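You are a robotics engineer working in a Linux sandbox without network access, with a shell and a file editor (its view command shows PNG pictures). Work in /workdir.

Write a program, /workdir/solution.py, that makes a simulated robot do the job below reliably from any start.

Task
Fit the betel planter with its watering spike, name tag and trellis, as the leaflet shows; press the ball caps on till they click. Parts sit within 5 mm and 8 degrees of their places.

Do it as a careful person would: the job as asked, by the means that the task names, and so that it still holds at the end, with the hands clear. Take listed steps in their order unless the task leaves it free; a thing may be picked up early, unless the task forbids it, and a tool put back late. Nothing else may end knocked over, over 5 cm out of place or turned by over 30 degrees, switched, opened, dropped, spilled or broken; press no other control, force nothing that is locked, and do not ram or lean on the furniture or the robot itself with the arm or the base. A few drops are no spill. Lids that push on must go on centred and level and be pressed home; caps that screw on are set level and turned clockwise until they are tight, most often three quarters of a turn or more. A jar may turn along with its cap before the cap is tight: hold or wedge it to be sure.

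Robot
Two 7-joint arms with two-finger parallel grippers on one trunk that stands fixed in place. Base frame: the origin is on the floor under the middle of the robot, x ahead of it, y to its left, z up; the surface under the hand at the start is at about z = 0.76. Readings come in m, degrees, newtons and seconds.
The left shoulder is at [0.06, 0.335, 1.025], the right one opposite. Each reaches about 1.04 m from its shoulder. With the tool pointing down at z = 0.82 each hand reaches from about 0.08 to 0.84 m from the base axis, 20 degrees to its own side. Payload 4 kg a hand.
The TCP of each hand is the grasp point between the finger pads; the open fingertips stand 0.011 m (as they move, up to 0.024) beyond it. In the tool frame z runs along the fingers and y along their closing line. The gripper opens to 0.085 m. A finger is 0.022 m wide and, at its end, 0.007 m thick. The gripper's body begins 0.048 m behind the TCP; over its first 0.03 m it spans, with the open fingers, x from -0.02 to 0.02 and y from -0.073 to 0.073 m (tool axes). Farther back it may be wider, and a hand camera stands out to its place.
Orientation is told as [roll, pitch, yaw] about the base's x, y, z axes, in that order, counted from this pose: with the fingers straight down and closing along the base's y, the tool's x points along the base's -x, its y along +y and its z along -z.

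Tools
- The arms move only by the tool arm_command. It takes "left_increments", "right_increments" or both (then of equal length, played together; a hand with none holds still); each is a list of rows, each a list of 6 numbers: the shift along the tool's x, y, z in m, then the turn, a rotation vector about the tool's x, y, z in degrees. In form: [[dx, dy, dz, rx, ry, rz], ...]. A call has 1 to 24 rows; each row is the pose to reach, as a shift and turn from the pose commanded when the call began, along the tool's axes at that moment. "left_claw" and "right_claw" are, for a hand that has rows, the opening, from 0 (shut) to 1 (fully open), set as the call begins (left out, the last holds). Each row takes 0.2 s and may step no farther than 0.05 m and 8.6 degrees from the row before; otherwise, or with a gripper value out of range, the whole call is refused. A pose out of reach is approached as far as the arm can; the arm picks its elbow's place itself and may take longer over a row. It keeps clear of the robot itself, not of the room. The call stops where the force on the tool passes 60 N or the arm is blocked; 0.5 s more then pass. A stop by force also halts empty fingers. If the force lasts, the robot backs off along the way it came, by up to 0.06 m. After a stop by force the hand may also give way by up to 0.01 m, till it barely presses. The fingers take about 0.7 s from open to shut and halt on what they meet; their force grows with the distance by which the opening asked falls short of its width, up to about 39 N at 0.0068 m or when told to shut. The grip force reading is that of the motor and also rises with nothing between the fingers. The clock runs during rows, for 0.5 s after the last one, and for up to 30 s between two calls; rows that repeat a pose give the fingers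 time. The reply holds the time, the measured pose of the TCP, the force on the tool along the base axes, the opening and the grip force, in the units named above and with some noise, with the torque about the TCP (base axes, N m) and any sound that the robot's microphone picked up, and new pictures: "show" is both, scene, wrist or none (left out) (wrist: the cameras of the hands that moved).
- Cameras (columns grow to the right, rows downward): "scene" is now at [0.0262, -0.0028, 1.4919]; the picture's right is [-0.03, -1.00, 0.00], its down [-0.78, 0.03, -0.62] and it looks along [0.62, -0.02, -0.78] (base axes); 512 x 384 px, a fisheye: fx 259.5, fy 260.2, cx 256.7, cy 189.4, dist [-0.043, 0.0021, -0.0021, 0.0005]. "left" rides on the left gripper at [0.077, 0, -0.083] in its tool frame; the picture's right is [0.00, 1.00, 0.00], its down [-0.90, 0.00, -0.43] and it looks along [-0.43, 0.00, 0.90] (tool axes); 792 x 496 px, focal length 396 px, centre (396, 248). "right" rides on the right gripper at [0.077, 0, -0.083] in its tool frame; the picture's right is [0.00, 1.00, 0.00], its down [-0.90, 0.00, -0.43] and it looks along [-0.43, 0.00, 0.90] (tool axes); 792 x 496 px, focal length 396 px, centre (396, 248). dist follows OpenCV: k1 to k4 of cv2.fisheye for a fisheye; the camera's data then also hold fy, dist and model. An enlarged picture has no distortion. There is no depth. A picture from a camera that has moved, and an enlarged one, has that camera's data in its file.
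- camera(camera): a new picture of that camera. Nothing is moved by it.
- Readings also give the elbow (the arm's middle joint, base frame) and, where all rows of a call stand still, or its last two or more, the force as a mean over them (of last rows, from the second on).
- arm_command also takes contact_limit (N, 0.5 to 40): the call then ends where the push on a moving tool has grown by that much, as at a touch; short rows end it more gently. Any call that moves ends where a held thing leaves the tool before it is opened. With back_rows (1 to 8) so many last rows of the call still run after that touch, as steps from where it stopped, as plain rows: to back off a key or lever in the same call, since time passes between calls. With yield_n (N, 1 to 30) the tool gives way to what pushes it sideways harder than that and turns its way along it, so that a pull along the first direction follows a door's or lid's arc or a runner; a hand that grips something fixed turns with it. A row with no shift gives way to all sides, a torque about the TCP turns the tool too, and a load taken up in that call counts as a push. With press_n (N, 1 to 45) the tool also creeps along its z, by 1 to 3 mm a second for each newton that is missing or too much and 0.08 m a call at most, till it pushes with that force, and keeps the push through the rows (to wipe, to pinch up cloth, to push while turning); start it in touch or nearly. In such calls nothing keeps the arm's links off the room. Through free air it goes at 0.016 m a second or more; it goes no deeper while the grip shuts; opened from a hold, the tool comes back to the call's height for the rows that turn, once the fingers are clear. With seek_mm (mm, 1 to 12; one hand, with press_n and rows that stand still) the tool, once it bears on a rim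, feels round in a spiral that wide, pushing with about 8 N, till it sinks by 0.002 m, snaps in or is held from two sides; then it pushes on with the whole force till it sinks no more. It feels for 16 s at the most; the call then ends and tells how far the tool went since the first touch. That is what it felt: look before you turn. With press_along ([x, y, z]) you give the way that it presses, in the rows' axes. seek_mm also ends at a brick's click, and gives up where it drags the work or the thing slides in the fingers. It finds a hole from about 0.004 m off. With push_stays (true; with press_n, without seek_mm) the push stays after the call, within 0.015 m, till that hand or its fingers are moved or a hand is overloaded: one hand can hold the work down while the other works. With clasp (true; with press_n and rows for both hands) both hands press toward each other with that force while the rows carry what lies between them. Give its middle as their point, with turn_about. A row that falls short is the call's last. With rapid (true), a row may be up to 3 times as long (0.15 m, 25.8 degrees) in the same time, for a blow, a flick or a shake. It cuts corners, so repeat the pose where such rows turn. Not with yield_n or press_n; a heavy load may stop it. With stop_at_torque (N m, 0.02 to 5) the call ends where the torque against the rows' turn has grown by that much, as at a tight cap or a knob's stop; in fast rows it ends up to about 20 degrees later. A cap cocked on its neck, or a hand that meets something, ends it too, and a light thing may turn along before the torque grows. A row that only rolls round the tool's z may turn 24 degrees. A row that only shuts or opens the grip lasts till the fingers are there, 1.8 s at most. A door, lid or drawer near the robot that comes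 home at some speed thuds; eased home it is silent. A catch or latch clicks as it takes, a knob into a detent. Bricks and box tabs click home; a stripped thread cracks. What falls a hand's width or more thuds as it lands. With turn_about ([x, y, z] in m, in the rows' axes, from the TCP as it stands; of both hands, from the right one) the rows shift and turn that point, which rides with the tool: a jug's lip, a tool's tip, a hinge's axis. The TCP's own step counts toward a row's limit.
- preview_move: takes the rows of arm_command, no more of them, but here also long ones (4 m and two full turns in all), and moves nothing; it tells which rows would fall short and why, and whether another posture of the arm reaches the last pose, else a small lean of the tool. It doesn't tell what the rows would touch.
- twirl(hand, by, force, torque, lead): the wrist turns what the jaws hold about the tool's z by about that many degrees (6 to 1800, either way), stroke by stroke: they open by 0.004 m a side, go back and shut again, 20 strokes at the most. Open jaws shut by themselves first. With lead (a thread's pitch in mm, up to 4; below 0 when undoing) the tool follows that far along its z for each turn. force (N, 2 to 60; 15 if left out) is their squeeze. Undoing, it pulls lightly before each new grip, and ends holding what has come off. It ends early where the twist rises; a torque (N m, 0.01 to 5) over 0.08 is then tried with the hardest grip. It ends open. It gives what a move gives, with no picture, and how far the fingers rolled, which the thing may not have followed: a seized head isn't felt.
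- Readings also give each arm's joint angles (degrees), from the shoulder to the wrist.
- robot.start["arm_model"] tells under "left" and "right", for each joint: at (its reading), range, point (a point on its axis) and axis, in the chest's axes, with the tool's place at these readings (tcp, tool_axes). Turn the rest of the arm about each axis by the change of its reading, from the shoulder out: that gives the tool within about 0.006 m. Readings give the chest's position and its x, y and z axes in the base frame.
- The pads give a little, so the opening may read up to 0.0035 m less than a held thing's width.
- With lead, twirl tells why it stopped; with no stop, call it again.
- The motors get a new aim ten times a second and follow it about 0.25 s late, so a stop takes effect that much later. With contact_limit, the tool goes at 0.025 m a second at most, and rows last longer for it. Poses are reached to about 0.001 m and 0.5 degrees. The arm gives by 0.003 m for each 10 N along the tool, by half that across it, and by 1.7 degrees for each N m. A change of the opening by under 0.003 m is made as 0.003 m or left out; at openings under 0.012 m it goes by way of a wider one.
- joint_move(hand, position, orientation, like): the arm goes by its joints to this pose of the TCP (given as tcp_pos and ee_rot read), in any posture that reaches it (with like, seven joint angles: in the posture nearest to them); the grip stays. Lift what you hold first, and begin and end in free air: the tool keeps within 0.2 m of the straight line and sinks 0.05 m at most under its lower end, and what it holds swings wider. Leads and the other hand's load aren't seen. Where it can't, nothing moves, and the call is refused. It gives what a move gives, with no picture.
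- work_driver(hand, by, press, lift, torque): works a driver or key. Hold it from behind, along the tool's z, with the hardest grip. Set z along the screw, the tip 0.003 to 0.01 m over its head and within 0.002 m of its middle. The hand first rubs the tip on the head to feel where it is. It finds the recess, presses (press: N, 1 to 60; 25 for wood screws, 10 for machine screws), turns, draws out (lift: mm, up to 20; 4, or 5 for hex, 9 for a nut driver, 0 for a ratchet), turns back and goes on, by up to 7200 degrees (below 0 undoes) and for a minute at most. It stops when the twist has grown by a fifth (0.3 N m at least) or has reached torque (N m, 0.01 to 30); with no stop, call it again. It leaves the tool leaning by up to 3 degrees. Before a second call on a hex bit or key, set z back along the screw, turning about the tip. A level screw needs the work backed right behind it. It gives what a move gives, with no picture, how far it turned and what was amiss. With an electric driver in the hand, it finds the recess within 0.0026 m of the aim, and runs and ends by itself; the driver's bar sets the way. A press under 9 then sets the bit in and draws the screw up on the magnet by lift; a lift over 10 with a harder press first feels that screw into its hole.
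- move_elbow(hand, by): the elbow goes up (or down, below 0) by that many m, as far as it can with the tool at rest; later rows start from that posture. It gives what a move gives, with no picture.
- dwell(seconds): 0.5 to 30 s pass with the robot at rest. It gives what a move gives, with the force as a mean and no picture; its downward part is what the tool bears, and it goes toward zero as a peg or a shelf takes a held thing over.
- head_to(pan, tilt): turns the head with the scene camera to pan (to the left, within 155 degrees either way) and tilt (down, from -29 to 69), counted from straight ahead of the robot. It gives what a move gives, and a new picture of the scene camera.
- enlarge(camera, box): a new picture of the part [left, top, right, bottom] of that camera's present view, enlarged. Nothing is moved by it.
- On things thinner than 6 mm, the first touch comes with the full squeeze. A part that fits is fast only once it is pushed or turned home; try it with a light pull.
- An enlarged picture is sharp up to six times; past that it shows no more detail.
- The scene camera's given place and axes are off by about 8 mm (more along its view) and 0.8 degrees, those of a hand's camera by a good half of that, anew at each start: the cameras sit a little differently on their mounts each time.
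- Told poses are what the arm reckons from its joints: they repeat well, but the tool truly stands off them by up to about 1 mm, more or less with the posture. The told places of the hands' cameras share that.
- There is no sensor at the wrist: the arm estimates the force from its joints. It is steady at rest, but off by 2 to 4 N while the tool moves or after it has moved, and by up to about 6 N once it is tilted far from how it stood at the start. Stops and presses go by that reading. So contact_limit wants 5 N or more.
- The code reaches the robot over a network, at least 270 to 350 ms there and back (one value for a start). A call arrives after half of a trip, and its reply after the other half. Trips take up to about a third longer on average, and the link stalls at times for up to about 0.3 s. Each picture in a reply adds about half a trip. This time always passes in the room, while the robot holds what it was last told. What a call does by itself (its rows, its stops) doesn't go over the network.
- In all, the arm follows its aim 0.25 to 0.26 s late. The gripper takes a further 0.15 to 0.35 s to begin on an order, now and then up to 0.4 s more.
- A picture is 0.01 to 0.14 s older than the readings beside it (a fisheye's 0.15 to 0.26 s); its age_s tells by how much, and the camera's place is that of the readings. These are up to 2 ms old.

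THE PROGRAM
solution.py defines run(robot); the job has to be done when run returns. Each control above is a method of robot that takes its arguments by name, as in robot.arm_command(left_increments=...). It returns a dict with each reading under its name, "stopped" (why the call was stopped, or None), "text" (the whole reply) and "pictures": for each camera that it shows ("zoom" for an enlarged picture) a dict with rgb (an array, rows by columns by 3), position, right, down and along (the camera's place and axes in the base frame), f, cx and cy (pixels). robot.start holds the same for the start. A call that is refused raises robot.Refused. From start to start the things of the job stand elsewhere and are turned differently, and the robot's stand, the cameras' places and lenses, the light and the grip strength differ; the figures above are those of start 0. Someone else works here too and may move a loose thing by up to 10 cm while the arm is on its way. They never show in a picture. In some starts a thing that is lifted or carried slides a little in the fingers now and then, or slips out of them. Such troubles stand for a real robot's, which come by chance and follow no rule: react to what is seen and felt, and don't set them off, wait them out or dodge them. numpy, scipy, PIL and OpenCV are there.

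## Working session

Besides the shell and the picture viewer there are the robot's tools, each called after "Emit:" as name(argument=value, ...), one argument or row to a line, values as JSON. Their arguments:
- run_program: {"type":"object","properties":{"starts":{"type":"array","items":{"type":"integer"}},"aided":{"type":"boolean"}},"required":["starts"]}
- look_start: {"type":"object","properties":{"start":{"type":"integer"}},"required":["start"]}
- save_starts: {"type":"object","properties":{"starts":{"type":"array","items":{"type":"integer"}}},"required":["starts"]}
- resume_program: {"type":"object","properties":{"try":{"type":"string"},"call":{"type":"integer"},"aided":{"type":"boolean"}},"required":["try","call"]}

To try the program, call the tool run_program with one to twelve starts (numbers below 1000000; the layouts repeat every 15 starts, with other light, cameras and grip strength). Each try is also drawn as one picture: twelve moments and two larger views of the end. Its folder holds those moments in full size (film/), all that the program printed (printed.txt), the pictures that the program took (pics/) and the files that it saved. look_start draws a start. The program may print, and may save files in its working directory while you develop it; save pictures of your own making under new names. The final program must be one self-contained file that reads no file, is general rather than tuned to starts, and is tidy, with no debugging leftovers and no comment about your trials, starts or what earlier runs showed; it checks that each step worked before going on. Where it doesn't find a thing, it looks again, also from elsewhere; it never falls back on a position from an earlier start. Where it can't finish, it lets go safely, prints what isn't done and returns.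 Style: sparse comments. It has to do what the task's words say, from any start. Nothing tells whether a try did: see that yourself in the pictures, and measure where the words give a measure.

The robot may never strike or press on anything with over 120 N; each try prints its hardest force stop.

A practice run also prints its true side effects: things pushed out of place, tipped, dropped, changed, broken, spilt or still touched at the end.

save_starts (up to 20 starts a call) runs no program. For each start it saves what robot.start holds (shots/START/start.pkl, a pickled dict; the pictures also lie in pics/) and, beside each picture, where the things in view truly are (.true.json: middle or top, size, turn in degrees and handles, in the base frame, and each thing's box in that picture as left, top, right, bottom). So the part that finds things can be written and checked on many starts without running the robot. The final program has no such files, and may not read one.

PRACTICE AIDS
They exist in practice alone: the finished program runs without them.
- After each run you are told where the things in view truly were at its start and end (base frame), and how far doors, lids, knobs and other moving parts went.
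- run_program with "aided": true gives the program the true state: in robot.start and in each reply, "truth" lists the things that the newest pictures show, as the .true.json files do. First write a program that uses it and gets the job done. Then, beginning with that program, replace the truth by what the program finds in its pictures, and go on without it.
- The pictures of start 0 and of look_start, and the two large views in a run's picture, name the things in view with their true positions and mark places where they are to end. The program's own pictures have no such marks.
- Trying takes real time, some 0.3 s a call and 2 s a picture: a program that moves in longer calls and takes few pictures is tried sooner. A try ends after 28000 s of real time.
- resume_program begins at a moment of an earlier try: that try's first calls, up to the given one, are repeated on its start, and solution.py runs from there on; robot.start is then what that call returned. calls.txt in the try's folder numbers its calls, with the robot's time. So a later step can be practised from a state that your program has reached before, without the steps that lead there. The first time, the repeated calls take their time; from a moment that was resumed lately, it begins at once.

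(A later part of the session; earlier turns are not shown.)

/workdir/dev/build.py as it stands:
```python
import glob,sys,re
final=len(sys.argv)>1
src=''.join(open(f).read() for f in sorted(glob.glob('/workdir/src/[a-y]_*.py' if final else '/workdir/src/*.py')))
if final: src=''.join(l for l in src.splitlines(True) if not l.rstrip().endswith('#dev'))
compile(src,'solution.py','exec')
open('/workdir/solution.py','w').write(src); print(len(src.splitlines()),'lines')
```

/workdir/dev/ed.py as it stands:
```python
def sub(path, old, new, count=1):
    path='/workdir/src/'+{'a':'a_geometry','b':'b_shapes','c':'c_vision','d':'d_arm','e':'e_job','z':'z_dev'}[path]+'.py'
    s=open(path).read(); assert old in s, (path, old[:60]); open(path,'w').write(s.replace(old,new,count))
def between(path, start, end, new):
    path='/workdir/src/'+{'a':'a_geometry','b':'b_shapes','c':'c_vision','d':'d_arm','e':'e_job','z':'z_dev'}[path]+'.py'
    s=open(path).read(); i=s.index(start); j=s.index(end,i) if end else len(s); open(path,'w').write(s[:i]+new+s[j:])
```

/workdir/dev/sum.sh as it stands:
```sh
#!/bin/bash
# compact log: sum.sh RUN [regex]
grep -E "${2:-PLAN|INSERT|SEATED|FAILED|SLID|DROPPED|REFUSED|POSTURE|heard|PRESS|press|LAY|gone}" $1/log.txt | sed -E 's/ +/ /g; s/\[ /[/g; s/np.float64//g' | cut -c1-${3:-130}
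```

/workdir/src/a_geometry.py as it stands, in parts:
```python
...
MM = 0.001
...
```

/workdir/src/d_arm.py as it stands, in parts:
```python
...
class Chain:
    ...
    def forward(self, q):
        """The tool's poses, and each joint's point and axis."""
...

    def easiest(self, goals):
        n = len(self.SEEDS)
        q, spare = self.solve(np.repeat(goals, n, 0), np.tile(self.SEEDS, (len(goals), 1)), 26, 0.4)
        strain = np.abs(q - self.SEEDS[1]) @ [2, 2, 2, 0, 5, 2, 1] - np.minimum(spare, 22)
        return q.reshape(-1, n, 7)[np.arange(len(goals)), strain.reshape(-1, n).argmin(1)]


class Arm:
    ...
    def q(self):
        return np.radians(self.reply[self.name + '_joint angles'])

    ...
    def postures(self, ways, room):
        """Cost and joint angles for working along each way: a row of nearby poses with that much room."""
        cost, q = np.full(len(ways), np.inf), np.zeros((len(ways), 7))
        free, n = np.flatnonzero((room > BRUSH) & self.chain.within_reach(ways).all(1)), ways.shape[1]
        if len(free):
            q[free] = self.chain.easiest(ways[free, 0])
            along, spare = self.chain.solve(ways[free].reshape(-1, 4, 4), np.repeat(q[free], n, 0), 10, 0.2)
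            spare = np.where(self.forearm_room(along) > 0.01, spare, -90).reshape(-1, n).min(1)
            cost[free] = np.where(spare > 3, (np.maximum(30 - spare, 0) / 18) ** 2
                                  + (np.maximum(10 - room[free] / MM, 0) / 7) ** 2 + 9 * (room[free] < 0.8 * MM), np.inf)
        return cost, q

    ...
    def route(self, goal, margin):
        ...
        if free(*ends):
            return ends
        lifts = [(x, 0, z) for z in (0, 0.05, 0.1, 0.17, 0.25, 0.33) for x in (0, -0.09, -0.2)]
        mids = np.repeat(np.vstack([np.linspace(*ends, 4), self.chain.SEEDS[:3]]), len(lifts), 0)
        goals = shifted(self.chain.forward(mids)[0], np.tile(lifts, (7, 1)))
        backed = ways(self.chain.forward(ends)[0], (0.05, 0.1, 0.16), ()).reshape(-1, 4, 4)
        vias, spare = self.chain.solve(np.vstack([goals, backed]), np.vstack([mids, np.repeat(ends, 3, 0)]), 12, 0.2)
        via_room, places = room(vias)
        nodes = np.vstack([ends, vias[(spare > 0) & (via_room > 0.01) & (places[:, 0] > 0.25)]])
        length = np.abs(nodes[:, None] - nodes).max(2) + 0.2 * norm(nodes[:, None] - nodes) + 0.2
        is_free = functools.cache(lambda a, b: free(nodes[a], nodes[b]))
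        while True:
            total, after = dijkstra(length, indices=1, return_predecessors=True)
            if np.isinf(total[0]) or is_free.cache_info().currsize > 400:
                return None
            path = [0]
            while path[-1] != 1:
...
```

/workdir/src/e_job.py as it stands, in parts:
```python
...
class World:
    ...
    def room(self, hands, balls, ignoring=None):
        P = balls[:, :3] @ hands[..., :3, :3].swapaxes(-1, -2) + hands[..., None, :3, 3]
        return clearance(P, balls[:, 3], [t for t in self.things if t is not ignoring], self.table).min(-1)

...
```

```bash
cd /workdir && python - <<'E'
exec(open('dev/ed.py').read())
sub('d',"    def easiest(self, goals):",'''    def by_head(self, q):
        """True for postures with the elbow swung in toward the head."""
        return self.forward(q)[1][:, 3, 1] * self.side < 0.08

    def easiest(self, goals):''')
sub('d',"- np.minimum(spare, 22)\n","- np.minimum(spare, 22) + 15 * self.by_head(q)\n")
between('d',"            cost[free] = np.where(spare > 3,","        return cost, q","""            cramped = (np.maximum(10 - room[free] / MM, 0) / 7) ** 2 + 9 * (room[free] < 0.8 * MM)
            strained = (np.maximum(30 - spare, 0) / 18) ** 2 + 4 * self.chain.by_head(q[free])
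            cost[free] = np.where(spare > 3, cramped + strained, np.inf)
""")
sub('d',"vias[(spare > 0) & (via_room > 0.01) & (places[:, 0] > 0.25)]","vias[(spare > 0) & (via_room > 0.01) & (places[:, 0] > 0.25) & ~self.chain.by_head(vias)]")
E
(timeout 560 python dev/offline.py 0 1 3 4 5 6 7 > /tmp/o1.txt 2>&1 &) ; timeout 560 python dev/offline.py 8 9 10 11 12 13 2>&1 | cut -c1-330; timeout 200 python dev/dropplan.py 71.8 68.5 | cut -c1-200;  cut -c1-330 /tmp/o1.txt
```

```text
8 [0.59 0.  ] -35 spike:r c0.6 t10 s22 2s | tag:r c1.9 t10 s22 2s | long :l c1.0 t20 s22 1s | long :l c0.6 t0 s22 1s | rung:r c1.8 t10 s24 1s | short:l c1.3 t20 s22 1s | short:l c0.9 t0 s22 1s | rung:r c2.4 t30 s24 2s | cap:l c4.2 t-50 s22 Pl2 3s | cap:l c4.5 t70 s22 Pl2 4s
9 [0.71 0.05] 0 spike:r c1.2 t20 s22 1s | tag:r c5.5 t-20 s22 h26 10s | long :l c1.8 t-30 s22 1s | long :l c0.6 t10 s22 1s | rung:r c2.7 t30 s24 1s | short:l c2.2 t-40 s22 1s | short:l c0.9 t10 s22 1s | rung:r c2.9 t40 s24 2s | cap:l c4.8 t100 s22 Pl2 3s | cap:l c4.3 t-40 s22 Pl2 2s
10 [0.65 0.  ] 39 spike:r c1.6 t0 s21 2s | tag:r c4.7 t20 s22 h26 9s | long :l c1.0 t20 s22 1s | long :l c0.7 t10 s22 4s | rung:r c2.5 t20 s24 2s | short:l c1.4 t20 s22 1s | short:l c1.2 t20 s22 1s | rung:r c2.4 t20 s24 2s | cap:l c4.1 t-50 s22 Pl2 2s | cap:l c3.9 t-40 s22 Pr2 3s
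11 [0.67 0.14] 127 spike:l c2.2 t10 s22 h14 4s | tag:l c3.6 t40 s22 2s | long :l c0.9 t20 s22 1s | long :l c0.5 t0 s22 1s | rung:l c2.5 t10 s24 1s | short:l c1.3 t20 s22 1s | short:l c0.7 t10 s22 1s | rung:l c2.9 t20 s24 1s | cap:l c4.9 t80 s22 Pl2 6s | cap:l c5.0 t-100 s22 Pl2 5s
12 [0.66 0.08] 18 spike:r c3.3 t70 s22 4s | tag:r c5.0 t20 s22 h26 11s | long :l c1.0 t20 s22 1s | long :l c0.6 t0 s22 1s | rung:r c2.7 t20 s24 2s | short:l c1.4 t20 s22 1s | short:l c0.7 t10 s22 1s | rung:r c2.6 t30 s24 2s | cap:l c4.7 t90 s22 Pl2 3s | cap:l c4.7 t90 s22 Pl2 4s
13 [0.65 0.16] -20 spike:r c1.0 t20 s22 1s | tag:rW c6.6 t30 s22 15s | long :l c1.0 t10 s22 0s | long :NO PLAN | rung:l c3.3 t20 s24 2s | short:l c1.0 t20 s22 0s | short:l c0.8 t0 s22 1s | rung:l c2.9 t10 s24 1s | cap:l c2.8 t-40 s22 Pl2 2s | cap:l c8.7 t-110 s22 Pl2 3s
   noroute True [  13.   43.  -15.   85.   13.   54. -122.] [-24.  77. -74.  73. -27.  51. -75.] [[0.56, 0.14, 0.84], [0.62, -0.02, 1.07]] [{'planter': 2.2, 'long cane': 18.8, 'rung': 15.7}, {}]
68.5 short cane 90 FAILED the left arm has no free way T6
71.8 cap 142 l c5.1 t110 s2 LAID t96 l c4.9 t100 s22 Pl2 15s T15
0 [ 0.61 -0.05] -61 spike:r c0.9 t10 s22 2s | tag:r c1.8 t10 s22 3s | long :l c1.2 t20 s22 1s | long :l c0.6 t0 s22 1s | rung:r c1.8 t10 s22 1s | short:l c2.0 t-30 s22 1s | short:l c0.8 t10 s22 1s | rung:r c4.9 t-40 s23 3s | cap:l c4.9 t-70 s22 Pr2 6s | cap:l c4.5 t70 s22 Pl2 4s
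1 [0.65 0.05] 134 spike:r c3.0 t10 s22 h14 8s | tag:l c5.6 t50 s22 4s | long :l c1.0 t20 s22 1s | long :l c0.6 t0 s22 1s | rung:l c4.3 t20 s24 1s | short:l c1.8 t-30 s22 1s | short:l c0.8 t10 s22 1s | rung:l c3.8 t20 s24 1s | cap:l c4.4 t60 s22 Pl2 5s | cap:l c4.2 t140 s2 LAID t96 l c4.3 t90 s22 Pl2 10s
3 [0.76 0.03] -17 spike:r c1.4 t30 s22 2s | tag:rW c7.2 t40 s22 3s | long :l c2.2 t-40 s22 1s | long :l c1.2 t10 s22 1s | rung:r c4.1 t40 s24 2s | short:l c2.5 t60 s22 1s | short:l c1.0 t20 s22 1s | rung:r c3.9 t50 s24 3s | cap:l c4.4 t60 s22 Pl2 4s | cap:l c4.7 t90 s22 Pl2 4s
4 [0.63 0.06] -150 spike:r c2.3 t30 s21 4s | tag:r c1.9 t20 s22 3s | long :l c0.7 t10 s22 1s | long :l c0.6 t10 s22 1s | rung:r c2.5 t20 s24 2s | short:l c1.0 t20 s22 1s | short:l c0.6 t10 s22 1s | rung:r c2.6 t20 s24 2s | cap:l c4.2 t-50 s22 Pl2 3s | cap:l c4.8 t70 s22 Pl2 4s
5 [0.71 0.11] 34 spike:r c1.7 t30 s22 2s | tag:r c6.3 t30 s22 h26 13s | long :l c1.0 t20 s22 1s | long :l c0.6 t10 s22 4s | rung:r c2.8 t30 s24 2s | short:l c1.9 t-30 s22 1s | short:l c1.1 t10 s22 1s | rung:r c3.0 t40 s24 2s | cap:l c4.6 t70 s22 Pl2 4s | cap:l c4.9 t90 s22 Pl2 4s
6 [0.66 0.16] -16 spike:l c0.8 t10 s22 2s | tag:rW c6.4 t30 s22 10s | long :l c1.2 t10 s22 0s | long :l c0.6 t10 s22 1s | rung:l c3.0 t20 s24 1s | short:l c1.1 t20 s22 0s | short:l c0.8 t0 s22 0s | rung:l c2.8 t10 s24 1s | cap:l c4.4 t-50 s22 Pl2 3s | cap:l c4.6 t60 s22 Pl2 3s
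```

```bash
cd /workdir && ls src && python dev/build.py && rm -rf src_ctx7a && cp -r src src_ctx7a
```

```text
a_geometry.py
b_shapes.py
c_vision.py
d_arm.py
e_job.py
z_dev.py
1688 lines
```

Emit:
run_program(
  starts=[100,101,102,103,104,105,106,107,108,109,110,111],
)

```text
start 100: the program ran to its end; ended at 905 s after 451 calls; force stops 0; side effects: none; picture: runs/028_start100/film.png
truly, at the start (base frame, m): betel planter middle [0.653, 0.004, 0.854], turned 39.0 degrees; long cane middle [0.618, 0.43, 0.839], turned -89.0 degrees; rung middle [0.521, -0.349, 0.782], turned -93.0 degrees; short cane middle [0.528, 0.429, 0.812], turned -89.0 degrees; long cane middle [0.619, 0.345, 0.839], turned -89.0 degrees; rung middle [0.581, -0.351, 0.782], turned -93.0 degrees; short cane middle [0.529, 0.344, 0.812], turned -89.0 degrees; watering spike middle [0.689, -0.415, 0.802], turned -93.0 degrees; name tag middle [0.653, -0.415, 0.807], turned -93.0 degrees; ball cap middle [0.484, 0.446, 0.78], turned -97.0 degrees; ball cap middle [0.567, 0.215, 0.78], turned 108.0 degrees; rung board middle [0.591, -0.352, 0.782], turned -93.0 degrees; cane board middle [0.559, 0.344, 0.775], turned -89.0 degrees
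truly, at the end (base frame, m): betel planter middle [0.653, 0.004, 0.854], turned 39.0 degrees; long cane middle [0.595, -0.044, 0.921], turned -170.0 degrees; rung middle [0.654, 0.003, 1.042], turned -140.0 degrees; short cane middle [0.595, -0.045, 1.012], turned -155.0 degrees; long cane middle [0.711, 0.052, 0.921], turned -98.0 degrees; rung middle [0.653, 0.004, 0.964], turned -140.0 degrees; short cane middle [0.711, 0.052, 1.012], turned -65.0 degrees; ball cap middle [0.595, -0.045, 1.062], turned 84.0 degrees; ball cap middle [0.711, 0.052, 1.062], turned 168.0 degrees
DONE 896.1

start 101: the program ran to its end; ended at 700 s after 379 calls; force stops 0; side effects: none; picture: runs/028_start101/film.png
truly, at the start (base frame, m): betel planter middle [0.672, 0.143, 0.854], turned 127.0 degrees; long cane middle [0.631, 0.533, 0.839], turned -90.0 degrees; rung middle [0.516, -0.147, 0.782], turned -89.0 degrees; short cane middle [0.541, 0.532, 0.812], turned -90.0 degrees; long cane middle [0.632, 0.448, 0.839], turned -90.0 degrees; rung middle [0.576, -0.146, 0.782], turned -89.0 degrees; short cane middle [0.542, 0.447, 0.812], turned -90.0 degrees; watering spike middle [0.682, -0.031, 0.802], turned 58.0 degrees; name tag middle [0.652, -0.205, 0.807], turned -89.0 degrees; ball cap middle [0.491, 0.379, 0.78], turned 168.0 degrees; ball cap middle [0.6, 0.392, 0.78], turned -103.0 degrees; rung board middle [0.586, -0.146, 0.782], turned -89.0 degrees; cane board middle [0.572, 0.447, 0.775], turned -90.0 degrees
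truly, at the end (base frame, m): betel planter middle [0.672, 0.143, 0.854], turned 127.0 degrees; long cane middle [0.627, 0.203, 0.921], turned -127.0 degrees; rung middle [0.673, 0.143, 1.042], turned -52.0 degrees; short cane middle [0.627, 0.202, 1.012], turned -142.0 degrees; long cane middle [0.718, 0.083, 0.921], turned -112.0 degrees; rung middle [0.673, 0.143, 0.964], turned -53.0 degrees; short cane middle [0.718, 0.083, 1.012], turned -112.0 degrees; watering spike middle [0.718, 0.133, 0.839], turned 109.0 degrees; name tag middle [0.679, 0.19, 0.839], turned -52.0 degrees; ball cap middle [0.627, 0.202, 1.062], turned 49.0 degrees; ball cap middle [0.718, 0.083, 1.062], turned 91.0 degrees
DONE 689.4

start 102: the program ran to its end; ended at 689 s after 355 calls; force stops 0; side effects: none; picture: runs/028_start102/film.png
truly, at the start (base frame, m): betel planter middle [0.659, 0.08, 0.854], turned 18.0 degrees; long cane middle [0.628, 0.455, 0.839], turned -94.0 degrees; rung middle [0.485, -0.215, 0.782], turned -91.0 degrees; short cane middle [0.538, 0.461, 0.812], turned -94.0 degrees; long cane middle [0.622, 0.37, 0.839], turned -94.0 degrees; rung middle [0.545, -0.216, 0.782], turned -91.0 degrees; short cane middle [0.533, 0.376, 0.812], turned -94.0 degrees; watering spike middle [0.697, -0.295, 0.774], turned -69.0 degrees; name tag middle [0.619, -0.277, 0.807], turned -91.0 degrees; ball cap middle [0.577, 0.35, 0.78], turned -13.0 degrees; ball cap middle [0.658, 0.3, 0.78], turned -9.0 degrees; cane board middle [0.562, 0.374, 0.775], turned -94.0 degrees; rung board middle [0.555, -0.216, 0.782], turned -91.0 degrees
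truly, at the end (base frame, m): betel planter middle [0.659, 0.08, 0.854], turned 18.0 degrees; long cane middle [0.587, 0.056, 0.921], turned -166.0 degrees; rung middle [0.658, 0.08, 1.042], turned -162.0 degrees; short cane middle [0.588, 0.056, 1.012], turned -166.0 degrees; long cane middle [0.73, 0.103, 0.921], turned -106.0 degrees; rung middle [0.658, 0.08, 0.964], turned 19.0 degrees; short cane middle [0.73, 0.103, 1.012], turned -75.0 degrees; watering spike middle [0.633, 0.041, 0.839], turned 17.0 degrees; name tag middle [0.701, 0.058, 0.839], turned -162.0 degrees; ball cap middle [0.587, 0.056, 1.062], turned 109.0 degrees; ball cap middle [0.73, 0.103, 1.062], turned 115.0 degrees
DONE 678.6

start 103: the program ran to its end; ended at 651 s after 345 calls; force stops 0; side effects: none; picture: runs/028_start103/film.png
truly, at the start (base frame, m): betel planter middle [0.654, 0.158, 0.854], turned -20.0 degrees; long cane middle [0.69, 0.55, 0.839], turned -83.0 degrees; rung middle [0.536, -0.174, 0.782], turned -88.0 degrees; short cane middle [0.6, 0.54, 0.812], turned -83.0 degrees; long cane middle [0.7, 0.466, 0.839], turned -83.0 degrees; rung middle [0.596, -0.171, 0.782], turned -88.0 degrees; short cane middle [0.611, 0.455, 0.812], turned -83.0 degrees; watering spike middle [0.707, -0.144, 0.802], turned -22.0 degrees; name tag middle [0.673, -0.228, 0.807], turned -88.0 degrees; ball cap middle [0.492, 0.526, 0.775], turned -176.0 degrees; ball cap middle [0.58, 0.332, 0.78], turned 106.0 degrees; cane board middle [0.64, 0.459, 0.775], turned -83.0 degrees; rung board middle [0.606, -0.171, 0.782], turned -88.0 degrees
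truly, at the end (base frame, m): betel planter middle [0.654, 0.158, 0.854], turned -20.0 degrees; long cane middle [0.584, 0.184, 0.921], turned -148.0 degrees; rung middle [0.655, 0.159, 1.042], turned -20.0 degrees; short cane middle [0.584, 0.184, 1.012], turned -150.0 degrees; long cane middle [0.725, 0.133, 0.922], turned -131.0 degrees; rung middle [0.655, 0.158, 0.964], turned -19.0 degrees; short cane middle [0.725, 0.133, 1.013], turned -92.0 degrees; watering spike middle [0.61, 0.143, 0.839], turned -12.0 degrees; name tag middle [0.675, 0.115, 0.839], turned -20.0 degrees; ball cap middle [0.584, 0.184, 1.062], turned -163.0 degrees; ball cap middle [0.725, 0.133, 1.062], turned 171.0 degrees
DONE 641.0

start 104: the program ran to its end; ended at 683 s after 354 calls; force stops 0; side effects: none; picture: runs/028_start104/film.png
truly, at the start (base frame, m): betel planter middle [0.657, 0.154, 0.854], turned -93.0 degrees; long cane middle [0.693, 0.562, 0.839], turned -97.0 degrees; rung middle [0.577, -0.156, 0.782], turned -97.0 degrees; short cane middle [0.603, 0.573, 0.812], turned -97.0 degrees; long cane middle [0.682, 0.477, 0.839], turned -97.0 degrees; rung middle [0.636, -0.164, 0.782], turned -97.0 degrees; short cane middle [0.592, 0.489, 0.812], turned -97.0 degrees; watering spike middle [0.737, -0.265, 0.802], turned 156.0 degrees; name tag middle [0.703, -0.232, 0.807], turned -97.0 degrees; ball cap middle [0.734, 0.319, 0.771], turned 40.0 degrees; ball cap middle [0.602, 0.407, 0.78], turned -147.0 degrees
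truly, at the end (base frame, m): betel planter middle [0.657, 0.154, 0.854], turned -93.0 degrees; long cane middle [0.652, 0.078, 0.921], turned -176.0 degrees; rung middle [0.656, 0.153, 1.042], turned -93.0 degrees; short cane middle [0.652, 0.078, 1.012], turned -176.0 degrees; long cane middle [0.661, 0.229, 0.921], turned -115.0 degrees; rung middle [0.657, 0.154, 0.964], turned -93.0 degrees; short cane middle [0.661, 0.228, 1.012], turned -145.0 degrees; watering spike middle [0.629, 0.191, 0.839], turned -162.0 degrees; name tag middle [0.621, 0.122, 0.839], turned -93.0 degrees; ball cap middle [0.661, 0.228, 1.062], turned -158.0 degrees; ball cap middle [0.652, 0.078, 1.062], turned -175.0 degrees
DONE 672.2

start 105: the program ran to its end; ended at 684 s after 368 calls; force stops 0; side effects: none; picture: runs/028_start105/film.png
truly, at the start (base frame, m): betel planter middle [0.612, -0.053, 0.854], turned -61.0 degrees; long cane middle [0.615, 0.346, 0.839], turned -91.0 degrees; rung middle [0.525, -0.373, 0.782], turned -86.0 degrees; short cane middle [0.525, 0.348, 0.812], turned -91.0 degrees; long cane middle [0.613, 0.261, 0.839], turned -91.0 degrees; rung middle [0.585, -0.369, 0.782], turned -86.0 degrees; short cane middle [0.523, 0.263, 0.812], turned -91.0 degrees; watering spike middle [0.45, -0.431, 0.794], turned 64.0 degrees; name tag middle [0.664, -0.423, 0.807], turned -86.0 degrees; ball cap middle [0.567, 0.162, 0.78], turned 145.0 degrees; ball cap middle [0.479, 0.41, 0.78], turned -30.0 degrees; rung board middle [0.595, -0.368, 0.782], turned -86.0 degrees; cane board middle [0.553, 0.263, 0.775], turned -91.0 degrees
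truly, at the end (base frame, m): betel planter middle [0.612, -0.053, 0.854], turned -61.0 degrees; long cane middle [0.576, 0.012, 0.922], turned -151.0 degrees; rung middle [0.613, -0.053, 1.042], turned -61.0 degrees; short cane middle [0.576, 0.012, 1.013], turned -167.0 degrees; long cane middle [0.649, -0.118, 0.921], turned -166.0 degrees; rung middle [0.613, -0.053, 0.964], turned -61.0 degrees; short cane middle [0.649, -0.118, 1.013], turned -76.0 degrees; watering spike middle [0.568, -0.036, 0.839], turned 63.0 degrees; name tag middle [0.599, -0.1, 0.839], turned -61.0 degrees; ball cap middle [0.577, 0.012, 1.062], turned -148.0 degrees; ball cap middle [0.649, -0.118, 1.062], turned -168.0 degrees
DONE 673.6

start 106: the program ran to its end; ended at 792 s after 398 calls; force stops 0; side effects: none; picture: runs/028_start106/film.png
truly, at the start (base frame, m): betel planter middle [0.651, 0.049, 0.854], turned 134.0 degrees; long cane middle [0.63, 0.435, 0.839], turned -90.0 degrees; rung middle [0.487, -0.271, 0.782], turned -88.0 degrees; short cane middle [0.54, 0.435, 0.812], turned -90.0 degrees; long cane middle [0.63, 0.35, 0.839], turned -90.0 degrees; rung middle [0.547, -0.268, 0.782], turned -88.0 degrees; short cane middle [0.54, 0.35, 0.812], turned -90.0 degrees; watering spike middle [0.685, -0.31, 0.794], turned 21.0 degrees; name tag middle [0.625, -0.325, 0.807], turned -88.0 degrees; ball cap middle [0.703, 0.298, 0.775], turned -10.0 degrees; ball cap middle [0.633, 0.498, 0.78], turned -157.0 degrees; cane board middle [0.57, 0.35, 0.775], turned -90.0 degrees; rung board middle [0.557, -0.268, 0.782], turned -88.0 degrees
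truly, at the end (base frame, m): betel planter middle [0.651, 0.049, 0.854], turned 134.0 degrees; long cane middle [0.598, 0.103, 0.921], turned -137.0 degrees; rung middle [0.65, 0.049, 1.042], turned -46.0 degrees; short cane middle [0.599, 0.103, 1.012], turned -91.0 degrees; long cane middle [0.703, -0.005, 0.921], turned -151.0 degrees; rung middle [0.651, 0.049, 0.964], turned -46.0 degrees; short cane middle [0.703, -0.006, 1.012], turned 164.0 degrees; watering spike middle [0.698, 0.045, 0.839], turned 20.0 degrees; name tag middle [0.651, 0.096, 0.839], turned -47.0 degrees; ball cap middle [0.599, 0.103, 1.062], turned -174.0 degrees; ball cap middle [0.703, -0.005, 1.062], turned 154.0 degrees
DONE 781.6

start 107: the program ran to its end; ended at 640 s after 342 calls; force stops 0; side effects: none; picture: runs/028_start107/film.png
truly, at the start (base frame, m): betel planter middle [0.707, 0.144, 0.854], turned -68.0 degrees; long cane middle [0.735, 0.538, 0.839], turned -91.0 degrees; rung middle [0.611, -0.179, 0.782], turned -85.0 degrees; short cane middle [0.645, 0.54, 0.812], turned -91.0 degrees; long cane middle [0.733, 0.453, 0.839], turned -91.0 degrees; rung middle [0.671, -0.174, 0.782], turned -85.0 degrees; short cane middle [0.643, 0.455, 0.812], turned -91.0 degrees; watering spike middle [0.816, -0.09, 0.774], turned -76.0 degrees; name tag middle [0.751, -0.228, 0.807], turned -85.0 degrees; ball cap middle [0.625, 0.586, 0.78], turned 93.0 degrees; ball cap middle [0.846, 0.31, 0.772], turned -139.0 degrees; cane board middle [0.673, 0.455, 0.775], turned -91.0 degrees
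truly, at the end (base frame, m): betel planter middle [0.707, 0.144, 0.854], turned -68.0 degrees; long cane middle [0.679, 0.213, 0.921], turned -144.0 degrees; rung middle [0.708, 0.144, 1.042], turned -68.0 degrees; short cane middle [0.679, 0.213, 1.012], turned -144.0 degrees; long cane middle [0.736, 0.075, 0.921], turned -144.0 degrees; rung middle [0.708, 0.143, 0.964], turned -68.0 degrees; short cane middle [0.736, 0.075, 1.012], turned -85.0 degrees; watering spike middle [0.666, 0.167, 0.839], turned -63.0 degrees; name tag middle [0.689, 0.1, 0.839], turned -67.0 degrees; ball cap middle [0.679, 0.213, 1.062], turned -118.0 degrees; ball cap middle [0.736, 0.075, 1.062], turned 140.0 degrees
DONE 629.7

start 108: the program ran to its end; ended at 718 s after 375 calls; force stops 0; side effects: none; picture: runs/028_start108/film.png
truly, at the start (base frame, m): betel planter middle [0.764, 0.032, 0.854], turned -17.0 degrees; long cane middle [0.721, 0.428, 0.839], turned -82.0 degrees; rung middle [0.62, -0.247, 0.782], turned -90.0 degrees; short cane middle [0.632, 0.416, 0.812], turned -82.0 degrees; long cane middle [0.733, 0.344, 0.839], turned -82.0 degrees; rung middle [0.68, -0.247, 0.782], turned -90.0 degrees; short cane middle [0.644, 0.332, 0.812], turned -82.0 degrees; watering spike middle [0.551, -0.198, 0.794], turned -85.0 degrees; name tag middle [0.755, -0.307, 0.807], turned -90.0 degrees; ball cap middle [0.713, 0.241, 0.78], turned -160.0 degrees; ball cap middle [0.608, 0.251, 0.78], turned -48.0 degrees; cane board middle [0.673, 0.336, 0.775], turned -82.0 degrees; rung board middle [0.69, -0.247, 0.782], turned -90.0 degrees
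truly, at the end (base frame, m): betel planter middle [0.764, 0.032, 0.854], turned -17.0 degrees; long cane middle [0.693, 0.054, 0.921], turned -84.0 degrees; rung middle [0.765, 0.032, 1.042], turned 163.0 degrees; short cane middle [0.693, 0.054, 1.012], turned -128.0 degrees; long cane middle [0.836, 0.01, 0.922], turned -112.0 degrees; rung middle [0.765, 0.032, 0.964], turned 163.0 degrees; short cane middle [0.836, 0.01, 1.013], turned -144.0 degrees; watering spike middle [0.721, 0.015, 0.839], turned -117.0 degrees; name tag middle [0.786, -0.011, 0.839], turned -17.0 degrees; ball cap middle [0.836, 0.01, 1.062], turned 143.0 degrees; ball cap middle [0.693, 0.054, 1.062], turned 83.0 degrees
DONE 706.6

start 109: the program ran to its end; ended at 796 s after 396 calls; force stops 0; side effects: none; picture: runs/028_start109/film.png
truly, at the start (base frame, m): betel planter middle [0.634, 0.058, 0.854], turned -150.0 degrees; long cane middle [0.716, 0.415, 0.839], turned -93.0 degrees; rung middle [0.552, -0.238, 0.782], turned -86.0 degrees; short cane middle [0.626, 0.419, 0.812], turned -93.0 degrees; long cane middle [0.712, 0.33, 0.839], turned -93.0 degrees; rung middle [0.612, -0.234, 0.782], turned -86.0 degrees; short cane middle [0.622, 0.334, 0.812], turned -93.0 degrees; watering spike middle [0.701, -0.358, 0.802], turned 140.0 degrees; name tag middle [0.69, -0.289, 0.807], turned -86.0 degrees; ball cap middle [0.574, 0.387, 0.78], turned 154.0 degrees; ball cap middle [0.579, 0.242, 0.78], turned 86.0 degrees; rung board middle [0.622, -0.233, 0.782], turned -86.0 degrees
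truly, at the end (base frame, m): betel planter middle [0.634, 0.058, 0.854], turned -150.0 degrees; long cane middle [0.569, 0.02, 0.921], turned -153.0 degrees; rung middle [0.634, 0.057, 1.042], turned -150.0 degrees; short cane middle [0.569, 0.02, 1.013], turned -152.0 degrees; long cane middle [0.699, 0.095, 0.921], turned -122.0 degrees; rung middle [0.635, 0.058, 0.964], turned 30.0 degrees; short cane middle [0.7, 0.095, 1.013], turned -77.0 degrees; watering spike middle [0.65, 0.102, 0.839], turned 170.0 degrees; name tag middle [0.587, 0.071, 0.839], turned 30.0 degrees; ball cap middle [0.569, 0.02, 1.062], turned -112.0 degrees; ball cap middle [0.699, 0.095, 1.062], turned 176.0 degrees
DONE 785.7

start 110: the program ran to its end; ended at 719 s after 354 calls; force stops 0; side effects: none; picture: runs/028_start110/film.png
truly, at the start (base frame, m): betel planter middle [0.707, 0.107, 0.854], turned 34.0 degrees; long cane middle [0.662, 0.517, 0.839], turned -89.0 degrees; rung middle [0.548, -0.192, 0.782], turned -87.0 degrees; short cane middle [0.572, 0.515, 0.812], turned -89.0 degrees; long cane middle [0.664, 0.432, 0.839], turned -89.0 degrees; rung middle [0.608, -0.189, 0.782], turned -87.0 degrees; short cane middle [0.574, 0.43, 0.812], turned -89.0 degrees; watering spike middle [0.687, -0.092, 0.802], turned -156.0 degrees; name tag middle [0.686, -0.246, 0.807], turned -87.0 degrees; ball cap middle [0.609, 0.341, 0.78], turned -161.0 degrees; ball cap middle [0.621, 0.291, 0.78], turned -103.0 degrees; cane board middle [0.604, 0.431, 0.775], turned -89.0 degrees
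truly, at the end (base frame, m): betel planter middle [0.707, 0.107, 0.854], turned 34.0 degrees; long cane middle [0.645, 0.065, 0.921], turned -153.0 degrees; rung middle [0.707, 0.106, 1.042], turned -146.0 degrees; short cane middle [0.645, 0.064, 1.012], turned -85.0 degrees; long cane middle [0.769, 0.149, 0.921], turned -101.0 degrees; rung middle [0.708, 0.107, 0.964], turned -146.0 degrees; short cane middle [0.77, 0.148, 1.012], turned -129.0 degrees; watering spike middle [0.694, 0.062, 0.839], turned -156.0 degrees; name tag middle [0.755, 0.098, 0.839], turned -146.0 degrees; ball cap middle [0.645, 0.064, 1.062], turned 110.0 degrees; ball cap middle [0.77, 0.148, 1.062], turned 128.0 degrees
DONE 708.8

start 111: the program ran to its end; ended at 739 s after 387 calls; force stops 0; side effects: none; picture: runs/028_start111/film.png
truly, at the start (base frame, m): betel planter middle [0.659, 0.16, 0.854], turned -16.0 degrees; long cane middle [0.672, 0.565, 0.839], turned -86.0 degrees; rung middle [0.577, -0.16, 0.782], turned -75.0 degrees; short cane middle [0.582, 0.559, 0.812], turned -86.0 degrees; long cane middle [0.678, 0.48, 0.839], turned -86.0 degrees; rung middle [0.635, -0.144, 0.782], turned -75.0 degrees; short cane middle [0.588, 0.475, 0.812], turned -86.0 degrees; watering spike middle [0.597, -0.007, 0.802], turned 102.0 degrees; name tag middle [0.724, -0.182, 0.807], turned -75.0 degrees; ball cap middle [0.677, 0.608, 0.78], turned -155.0 degrees; ball cap middle [0.637, 0.545, 0.78], turned 175.0 degrees; cane board middle [0.618, 0.477, 0.775], turned -86.0 degrees
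truly, at the end (base frame, m): betel planter middle [0.659, 0.16, 0.854], turned -16.0 degrees; long cane middle [0.587, 0.181, 0.921], turned -148.0 degrees; rung middle [0.66, 0.161, 1.042], turned -17.0 degrees; short cane middle [0.588, 0.181, 1.012], turned -151.0 degrees; long cane middle [0.731, 0.139, 0.921], turned -132.0 degrees; rung middle [0.659, 0.16, 0.964], turned -16.0 degrees; short cane middle [0.732, 0.139, 1.012], turned -88.0 degrees; watering spike middle [0.617, 0.142, 0.839], turned 131.0 degrees; name tag middle [0.683, 0.118, 0.839], turned -16.0 degrees; ball cap middle [0.588, 0.181, 1.062], turned -175.0 degrees; ball cap middle [0.732, 0.139, 1.062], turned -173.0 degrees
DONE 728.9
```

```bash
cd /workdir; for s in 100 101 102 103 104 105 106 107 108 109 110 111; do echo "== $s snaps $(grep -c 'heard.*snap' runs/028_start$s/log.txt) inserts $(grep -c INSERT runs/028_start$s/log.txt)"; dev/sum.sh runs/028_start$s "FAILED|LAY|DROPPED|REFUSED|SECURE|SLID|POSTURE|thud|gone" 110; done; ls runs/028_start100 runs/028_start100/film; cat runs/028_start100/printed.txt
```

```text
== 100 snaps 2 inserts 19
[241 462s] SLID 1.13 [-0.41 -1.6 -2.43] [-0.17 0.31 -0. ]
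[250 479s] POSTURE OFF [14. -1. 15. 0. -1. -0. 1.] [-58. 1. -13. 95. 1. 78. -10.]
[373 695s] gone? tag 0.28
[380 714s] POSTURE OFF [-0. 0. -0. -0. -18. 0. 18.] [-27. 47. -56. 117. 19. 0. 27.]
[432 828s] gone? tag 0.4
[432 828s] gone? tag 0.0
[432 828s] FAILED the tag cannot be reached
== 101 snaps 2 inserts 10
[133 272s] SLID 1.19 [2.64 -0.24 -5.05] [0.18 -1.6 0. ]
[162 318s] SLID 1.67 [-0.03 -0.95 -3.31] [0.01 -0.58 -0.11]
[180 350s] heard: thud
[180 350s] FAILED the left arm was stopped: stopped (left hand): the held thing left the tool; the commanded p
[180 350s] DROPPED 0.0
[315 576s] FAILED the cap is not where it was
[379 699s] POSTURE OFF [13. -0. 14. 0. -0. 0. 0.] [-58. 1. -13. 95. 1. 78. -10.]
== 102 snaps 2 inserts 10
[142 307s] POSTURE OFF [13. -0. 14. 0. -1. -0. 1.] [-36. 2. -17. 83. 2. 92. 8.]
[143 309s] POSTURE OFF [22. -1. 23. 1. -0. 0. 1.] [-58. 1. -13. 95. 1. 78. -10.]
[314 612s] POSTURE OFF [0. -15. 18. 0. -50. 6. 42.] [-50. 87. -97. 97. 9. 25. 75.]
[355 689s] POSTURE OFF [14. -0. 14. 0. -0. -0. 0.] [-58. 1. -13. 95. 1. 78. -10.]
== 103 snaps 2 inserts 12
[156 325s] SLID 2.42 [-0.03 0.57 -6.9 ] [0.02 0.19 0.09]
[179 362s] SLID 1.15 [-3. -0.11 -0.96] [-0.19 3.02 -0. ]
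[293 558s] POSTURE OFF [7. -25. 33. -0. -42. 22. 33.] [-75. 90. -88. 98. -16. 44. 104.]
[294 559s] POSTURE OFF [6. -27. 36. 0. -52. 24. 41.] [-69. 93. -93. 99. -10. 36. 98.]
[345 651s] POSTURE OFF [13. -0. 14. 0. -0. -0. 0.] [-58. 1. -12. 95. 1. 78. -10.]
== 104 snaps 2 inserts 10
[3 10s] POSTURE OFF [17. -0. 18. 0. -1. 0. 1.] [-58. 1. -13. 95. 1. 78. -10.]
[354 683s] POSTURE OFF [13. -0. 13. 0. -0. 0. 0.] [-58. 1. -13. 95. 1. 78. -10.]
== 105 snaps 2 inserts 10
[85 188s] SECURE [0.48 0.41 0.78]
[99 223s] LAY DOWN [0.52 -0.16 0.79] [-0.5 -0.86 -0.1 ]
[133 284s] SLID 1.24 [0.56 0.43 1.51] [0.5 0.06 0.03]
[186 367s] SLID 1.29 [-0.62 -0.71 -2.89] [0. -1.01 -0.11]
[368 683s] POSTURE OFF [12. -1. 12. 0. -0. -0. 0.] [-58. 1. -13. 95. 1. 78. -10.]
== 106 snaps 2 inserts 10
[92 223s] SECURE [0.63 0.5 0.78]
[103 244s] LAY DOWN [0.6 0.27 0.8 ] [-0.86 0.5 -0.1 ]
[213 434s] SLID 1.2 [0.93 0.05 -1.51] [-0.2 -1.15 0. ]
[322 635s] LAY DOWN [0.61 0.27 0.8 ] [0.86 0.5 -0.1 ]
== 107 snaps 2 inserts 11
[2 8s] POSTURE OFF [13. -0. 13. 0. -0. 0. 0.] [-58. 1. -13. 95. 1. 78. -10.]
== 108 snaps 2 inserts 16
[375 718s] POSTURE OFF [12. -0. 12. 0. -0. 0. 0.] [-58. 1. -13. 95. 1. 78. -10.]
== 109 snaps 2 inserts 10
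[89 210s] POSTURE OFF [12. -1. 13. 1. -0. -0. 0.] [-58. 1. -13. 95. 1. 78. -10.]
[297 569s] FAILED the cap is not where it was
[312 611s] FAILED the cap lies otherwise than was thought
[317 630s] FAILED the cap lies otherwise than was thought
[327 658s] LAY DOWN [0.64 0.27 0.8 ] [-0.99 0. -0.1 ]
[396 796s] POSTURE OFF [13. -0. 13. 0. -0. 0. 0.] [-58. 1. -13. 95. 1. 78. -10.]
== 110 snaps 2 inserts 10
[3 11s] POSTURE OFF [13. -0. 14. 0. -1. 0. 1.] [-58. 1. -13. 95. 1. 78. -10.]
[164 352s] SLID 1.21 [-0.27 -0.56 -0.28] [0.2 -0.16 0.08]
== 111 snaps 2 inserts 10
[3 10s] POSTURE OFF [17. -1. 17. 1. -0. 0. 1.] [-58. 1. -13. 95. 1. 78. -10.]
[73 182s] FAILED the tag lies otherwise than was thought
[80 202s] FAILED the tag lies otherwise than was thought
[241 463s] FAILED the left arm was stopped: stopped in row 5 (left hand): the held thing left the tool; the co
[241 463s] DROPPED 0.0
runs/028_start100:
calls.pkl
calls.txt
film
film.png
log.txt
pics
printed.txt
shots.pkl
solution.py

runs/028_start100/film:
00_0s.png
01_30s.png
02_68s.png
03_117s.png
04_147s.png
05_221s.png
06_278s.png
07_383s.png
08_473s.png
09_588s.png
10_811s.png
11_905s.png
DONE 896.1
```

View /workdir/runs/028_start100/film.png

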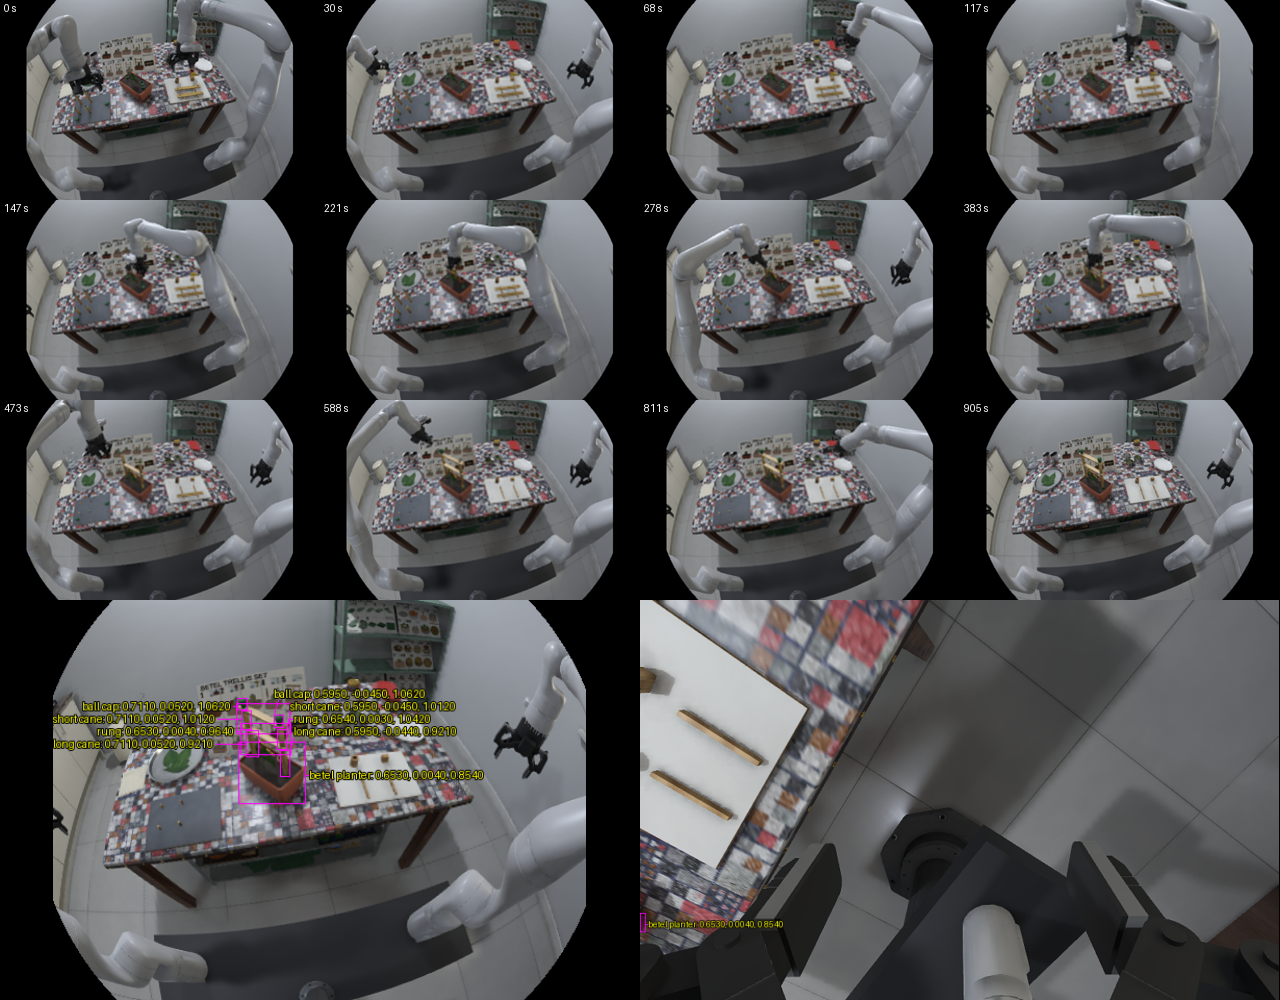

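```bash
cd /workdir && grep -E "^\[( 7[0-9]| 8[0-9]| 9[0-9]|10[0-9]|11[0-4])" runs/028_start100/log.txt | grep -E "PLAN|INSERT|SEATED|measure|in hand" | cut -c1-130; sed -n '/^\[37[0-9]/,$p' runs/028_start100/log.txt | grep -vE "travel|POSTURE" | cut -c1-150; cat dev/lastlook.py | head -20; python dev/shots.py runs/028_start100 365 451 seated 0.07
```

```text
[ 76   191s] measure planter 0.84 [0.93 0.15 0.79] [0.03 0.2  0.14]
[ 78   193s] in hand 0.59 [-0.04 -1.81 -0.02] [-0.5   0.01  0.02]
[ 80   197s] INSERT tag [0. 0.] high 40.57 [0.55 0.27]
[ 83   201s] INSERT tag [ 0.  -0.6] high 39.87 [-0.05 -0.43]
[ 86   205s] INSERT tag [0.  0.6] high 39.57 [-0.15  0.47]
[ 89   209s] INSERT tag [ 0.  -1.2] high 38.87 [ 1.15 -0.83]
[ 92   213s] INSERT tag [0.  1.2] high 38.07 [-0.45  1.37]
[ 95   218s] INSERT tag [0.  1.8] high 37.57 [-0.95  1.17]
[ 98   222s] INSERT tag [ 0.  -1.8] high 30.07 [-0.15 -1.83]
[101   226s] INSERT tag [-4.  0.] high 30.07 [-3.85 -2.33]
[104   230s] INSERT tag [4. 0.] high 35.57 [2.35 2.87]
[107   234s] INSERT tag [-4.  -0.6] high 28.77 [-2.95 -3.03]
[110   238s] SEATED tag 0.63 0.64 2.61
[110   238s] PLAN long cane 0.99 left tilt 20.0 at [ -4.   0. 111.] tool [ 0.3  -0.17 -0.94]
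[373   695s] gone? tag 0.28
[387   730s] SEATED tag 0.14 43.39 1.66
[399   756s] find tag 0.44 [703.9  -1.3 805.1] t0
[414   788s] find tag 0.51 [798.  -33.6 781.9] t72
[432   828s] gone? tag 0.4
[432   828s] gone? tag 0.0
[432   828s] find tag 0.48 [733.6  25.9 814.9] t7
[432   828s] FAILED the tag cannot be reached
[448   896s] SEATED tag 0.6 -6.03 3.75
# lastlook.py kind-regex radius run... : the last pictures that show the part (by truth)
exec(open('/workdir/dev/shots.py').read().split("if __name__")[0])
import re
rad=float(sys.argv[1]); ims=[]
for spec in sys.argv[2:]:
    run,call,xyz=spec.split(':'); run='/workdir/runs/'+run.replace('_','_start'); p=np.array(eval(xyz))*MM; n=0
    for s in load_shots(run):
        if s['name']=='look' and s['call']>=int(call) and n<2:
            v,things,others=view_of(run,s)
            if not v.shows(p[None])[0] or norm(p-v.eye)>.5: continue
            im=draw(v,others,others,box=(p,rad,262)); n+=1
            cv2.putText(im,f"{spec.split(':')[0]} {s['call']}",(4,14),0,0.5,(255,255,0),1); ims.append(im)
pack(ims,'/tmp/s.png')
```

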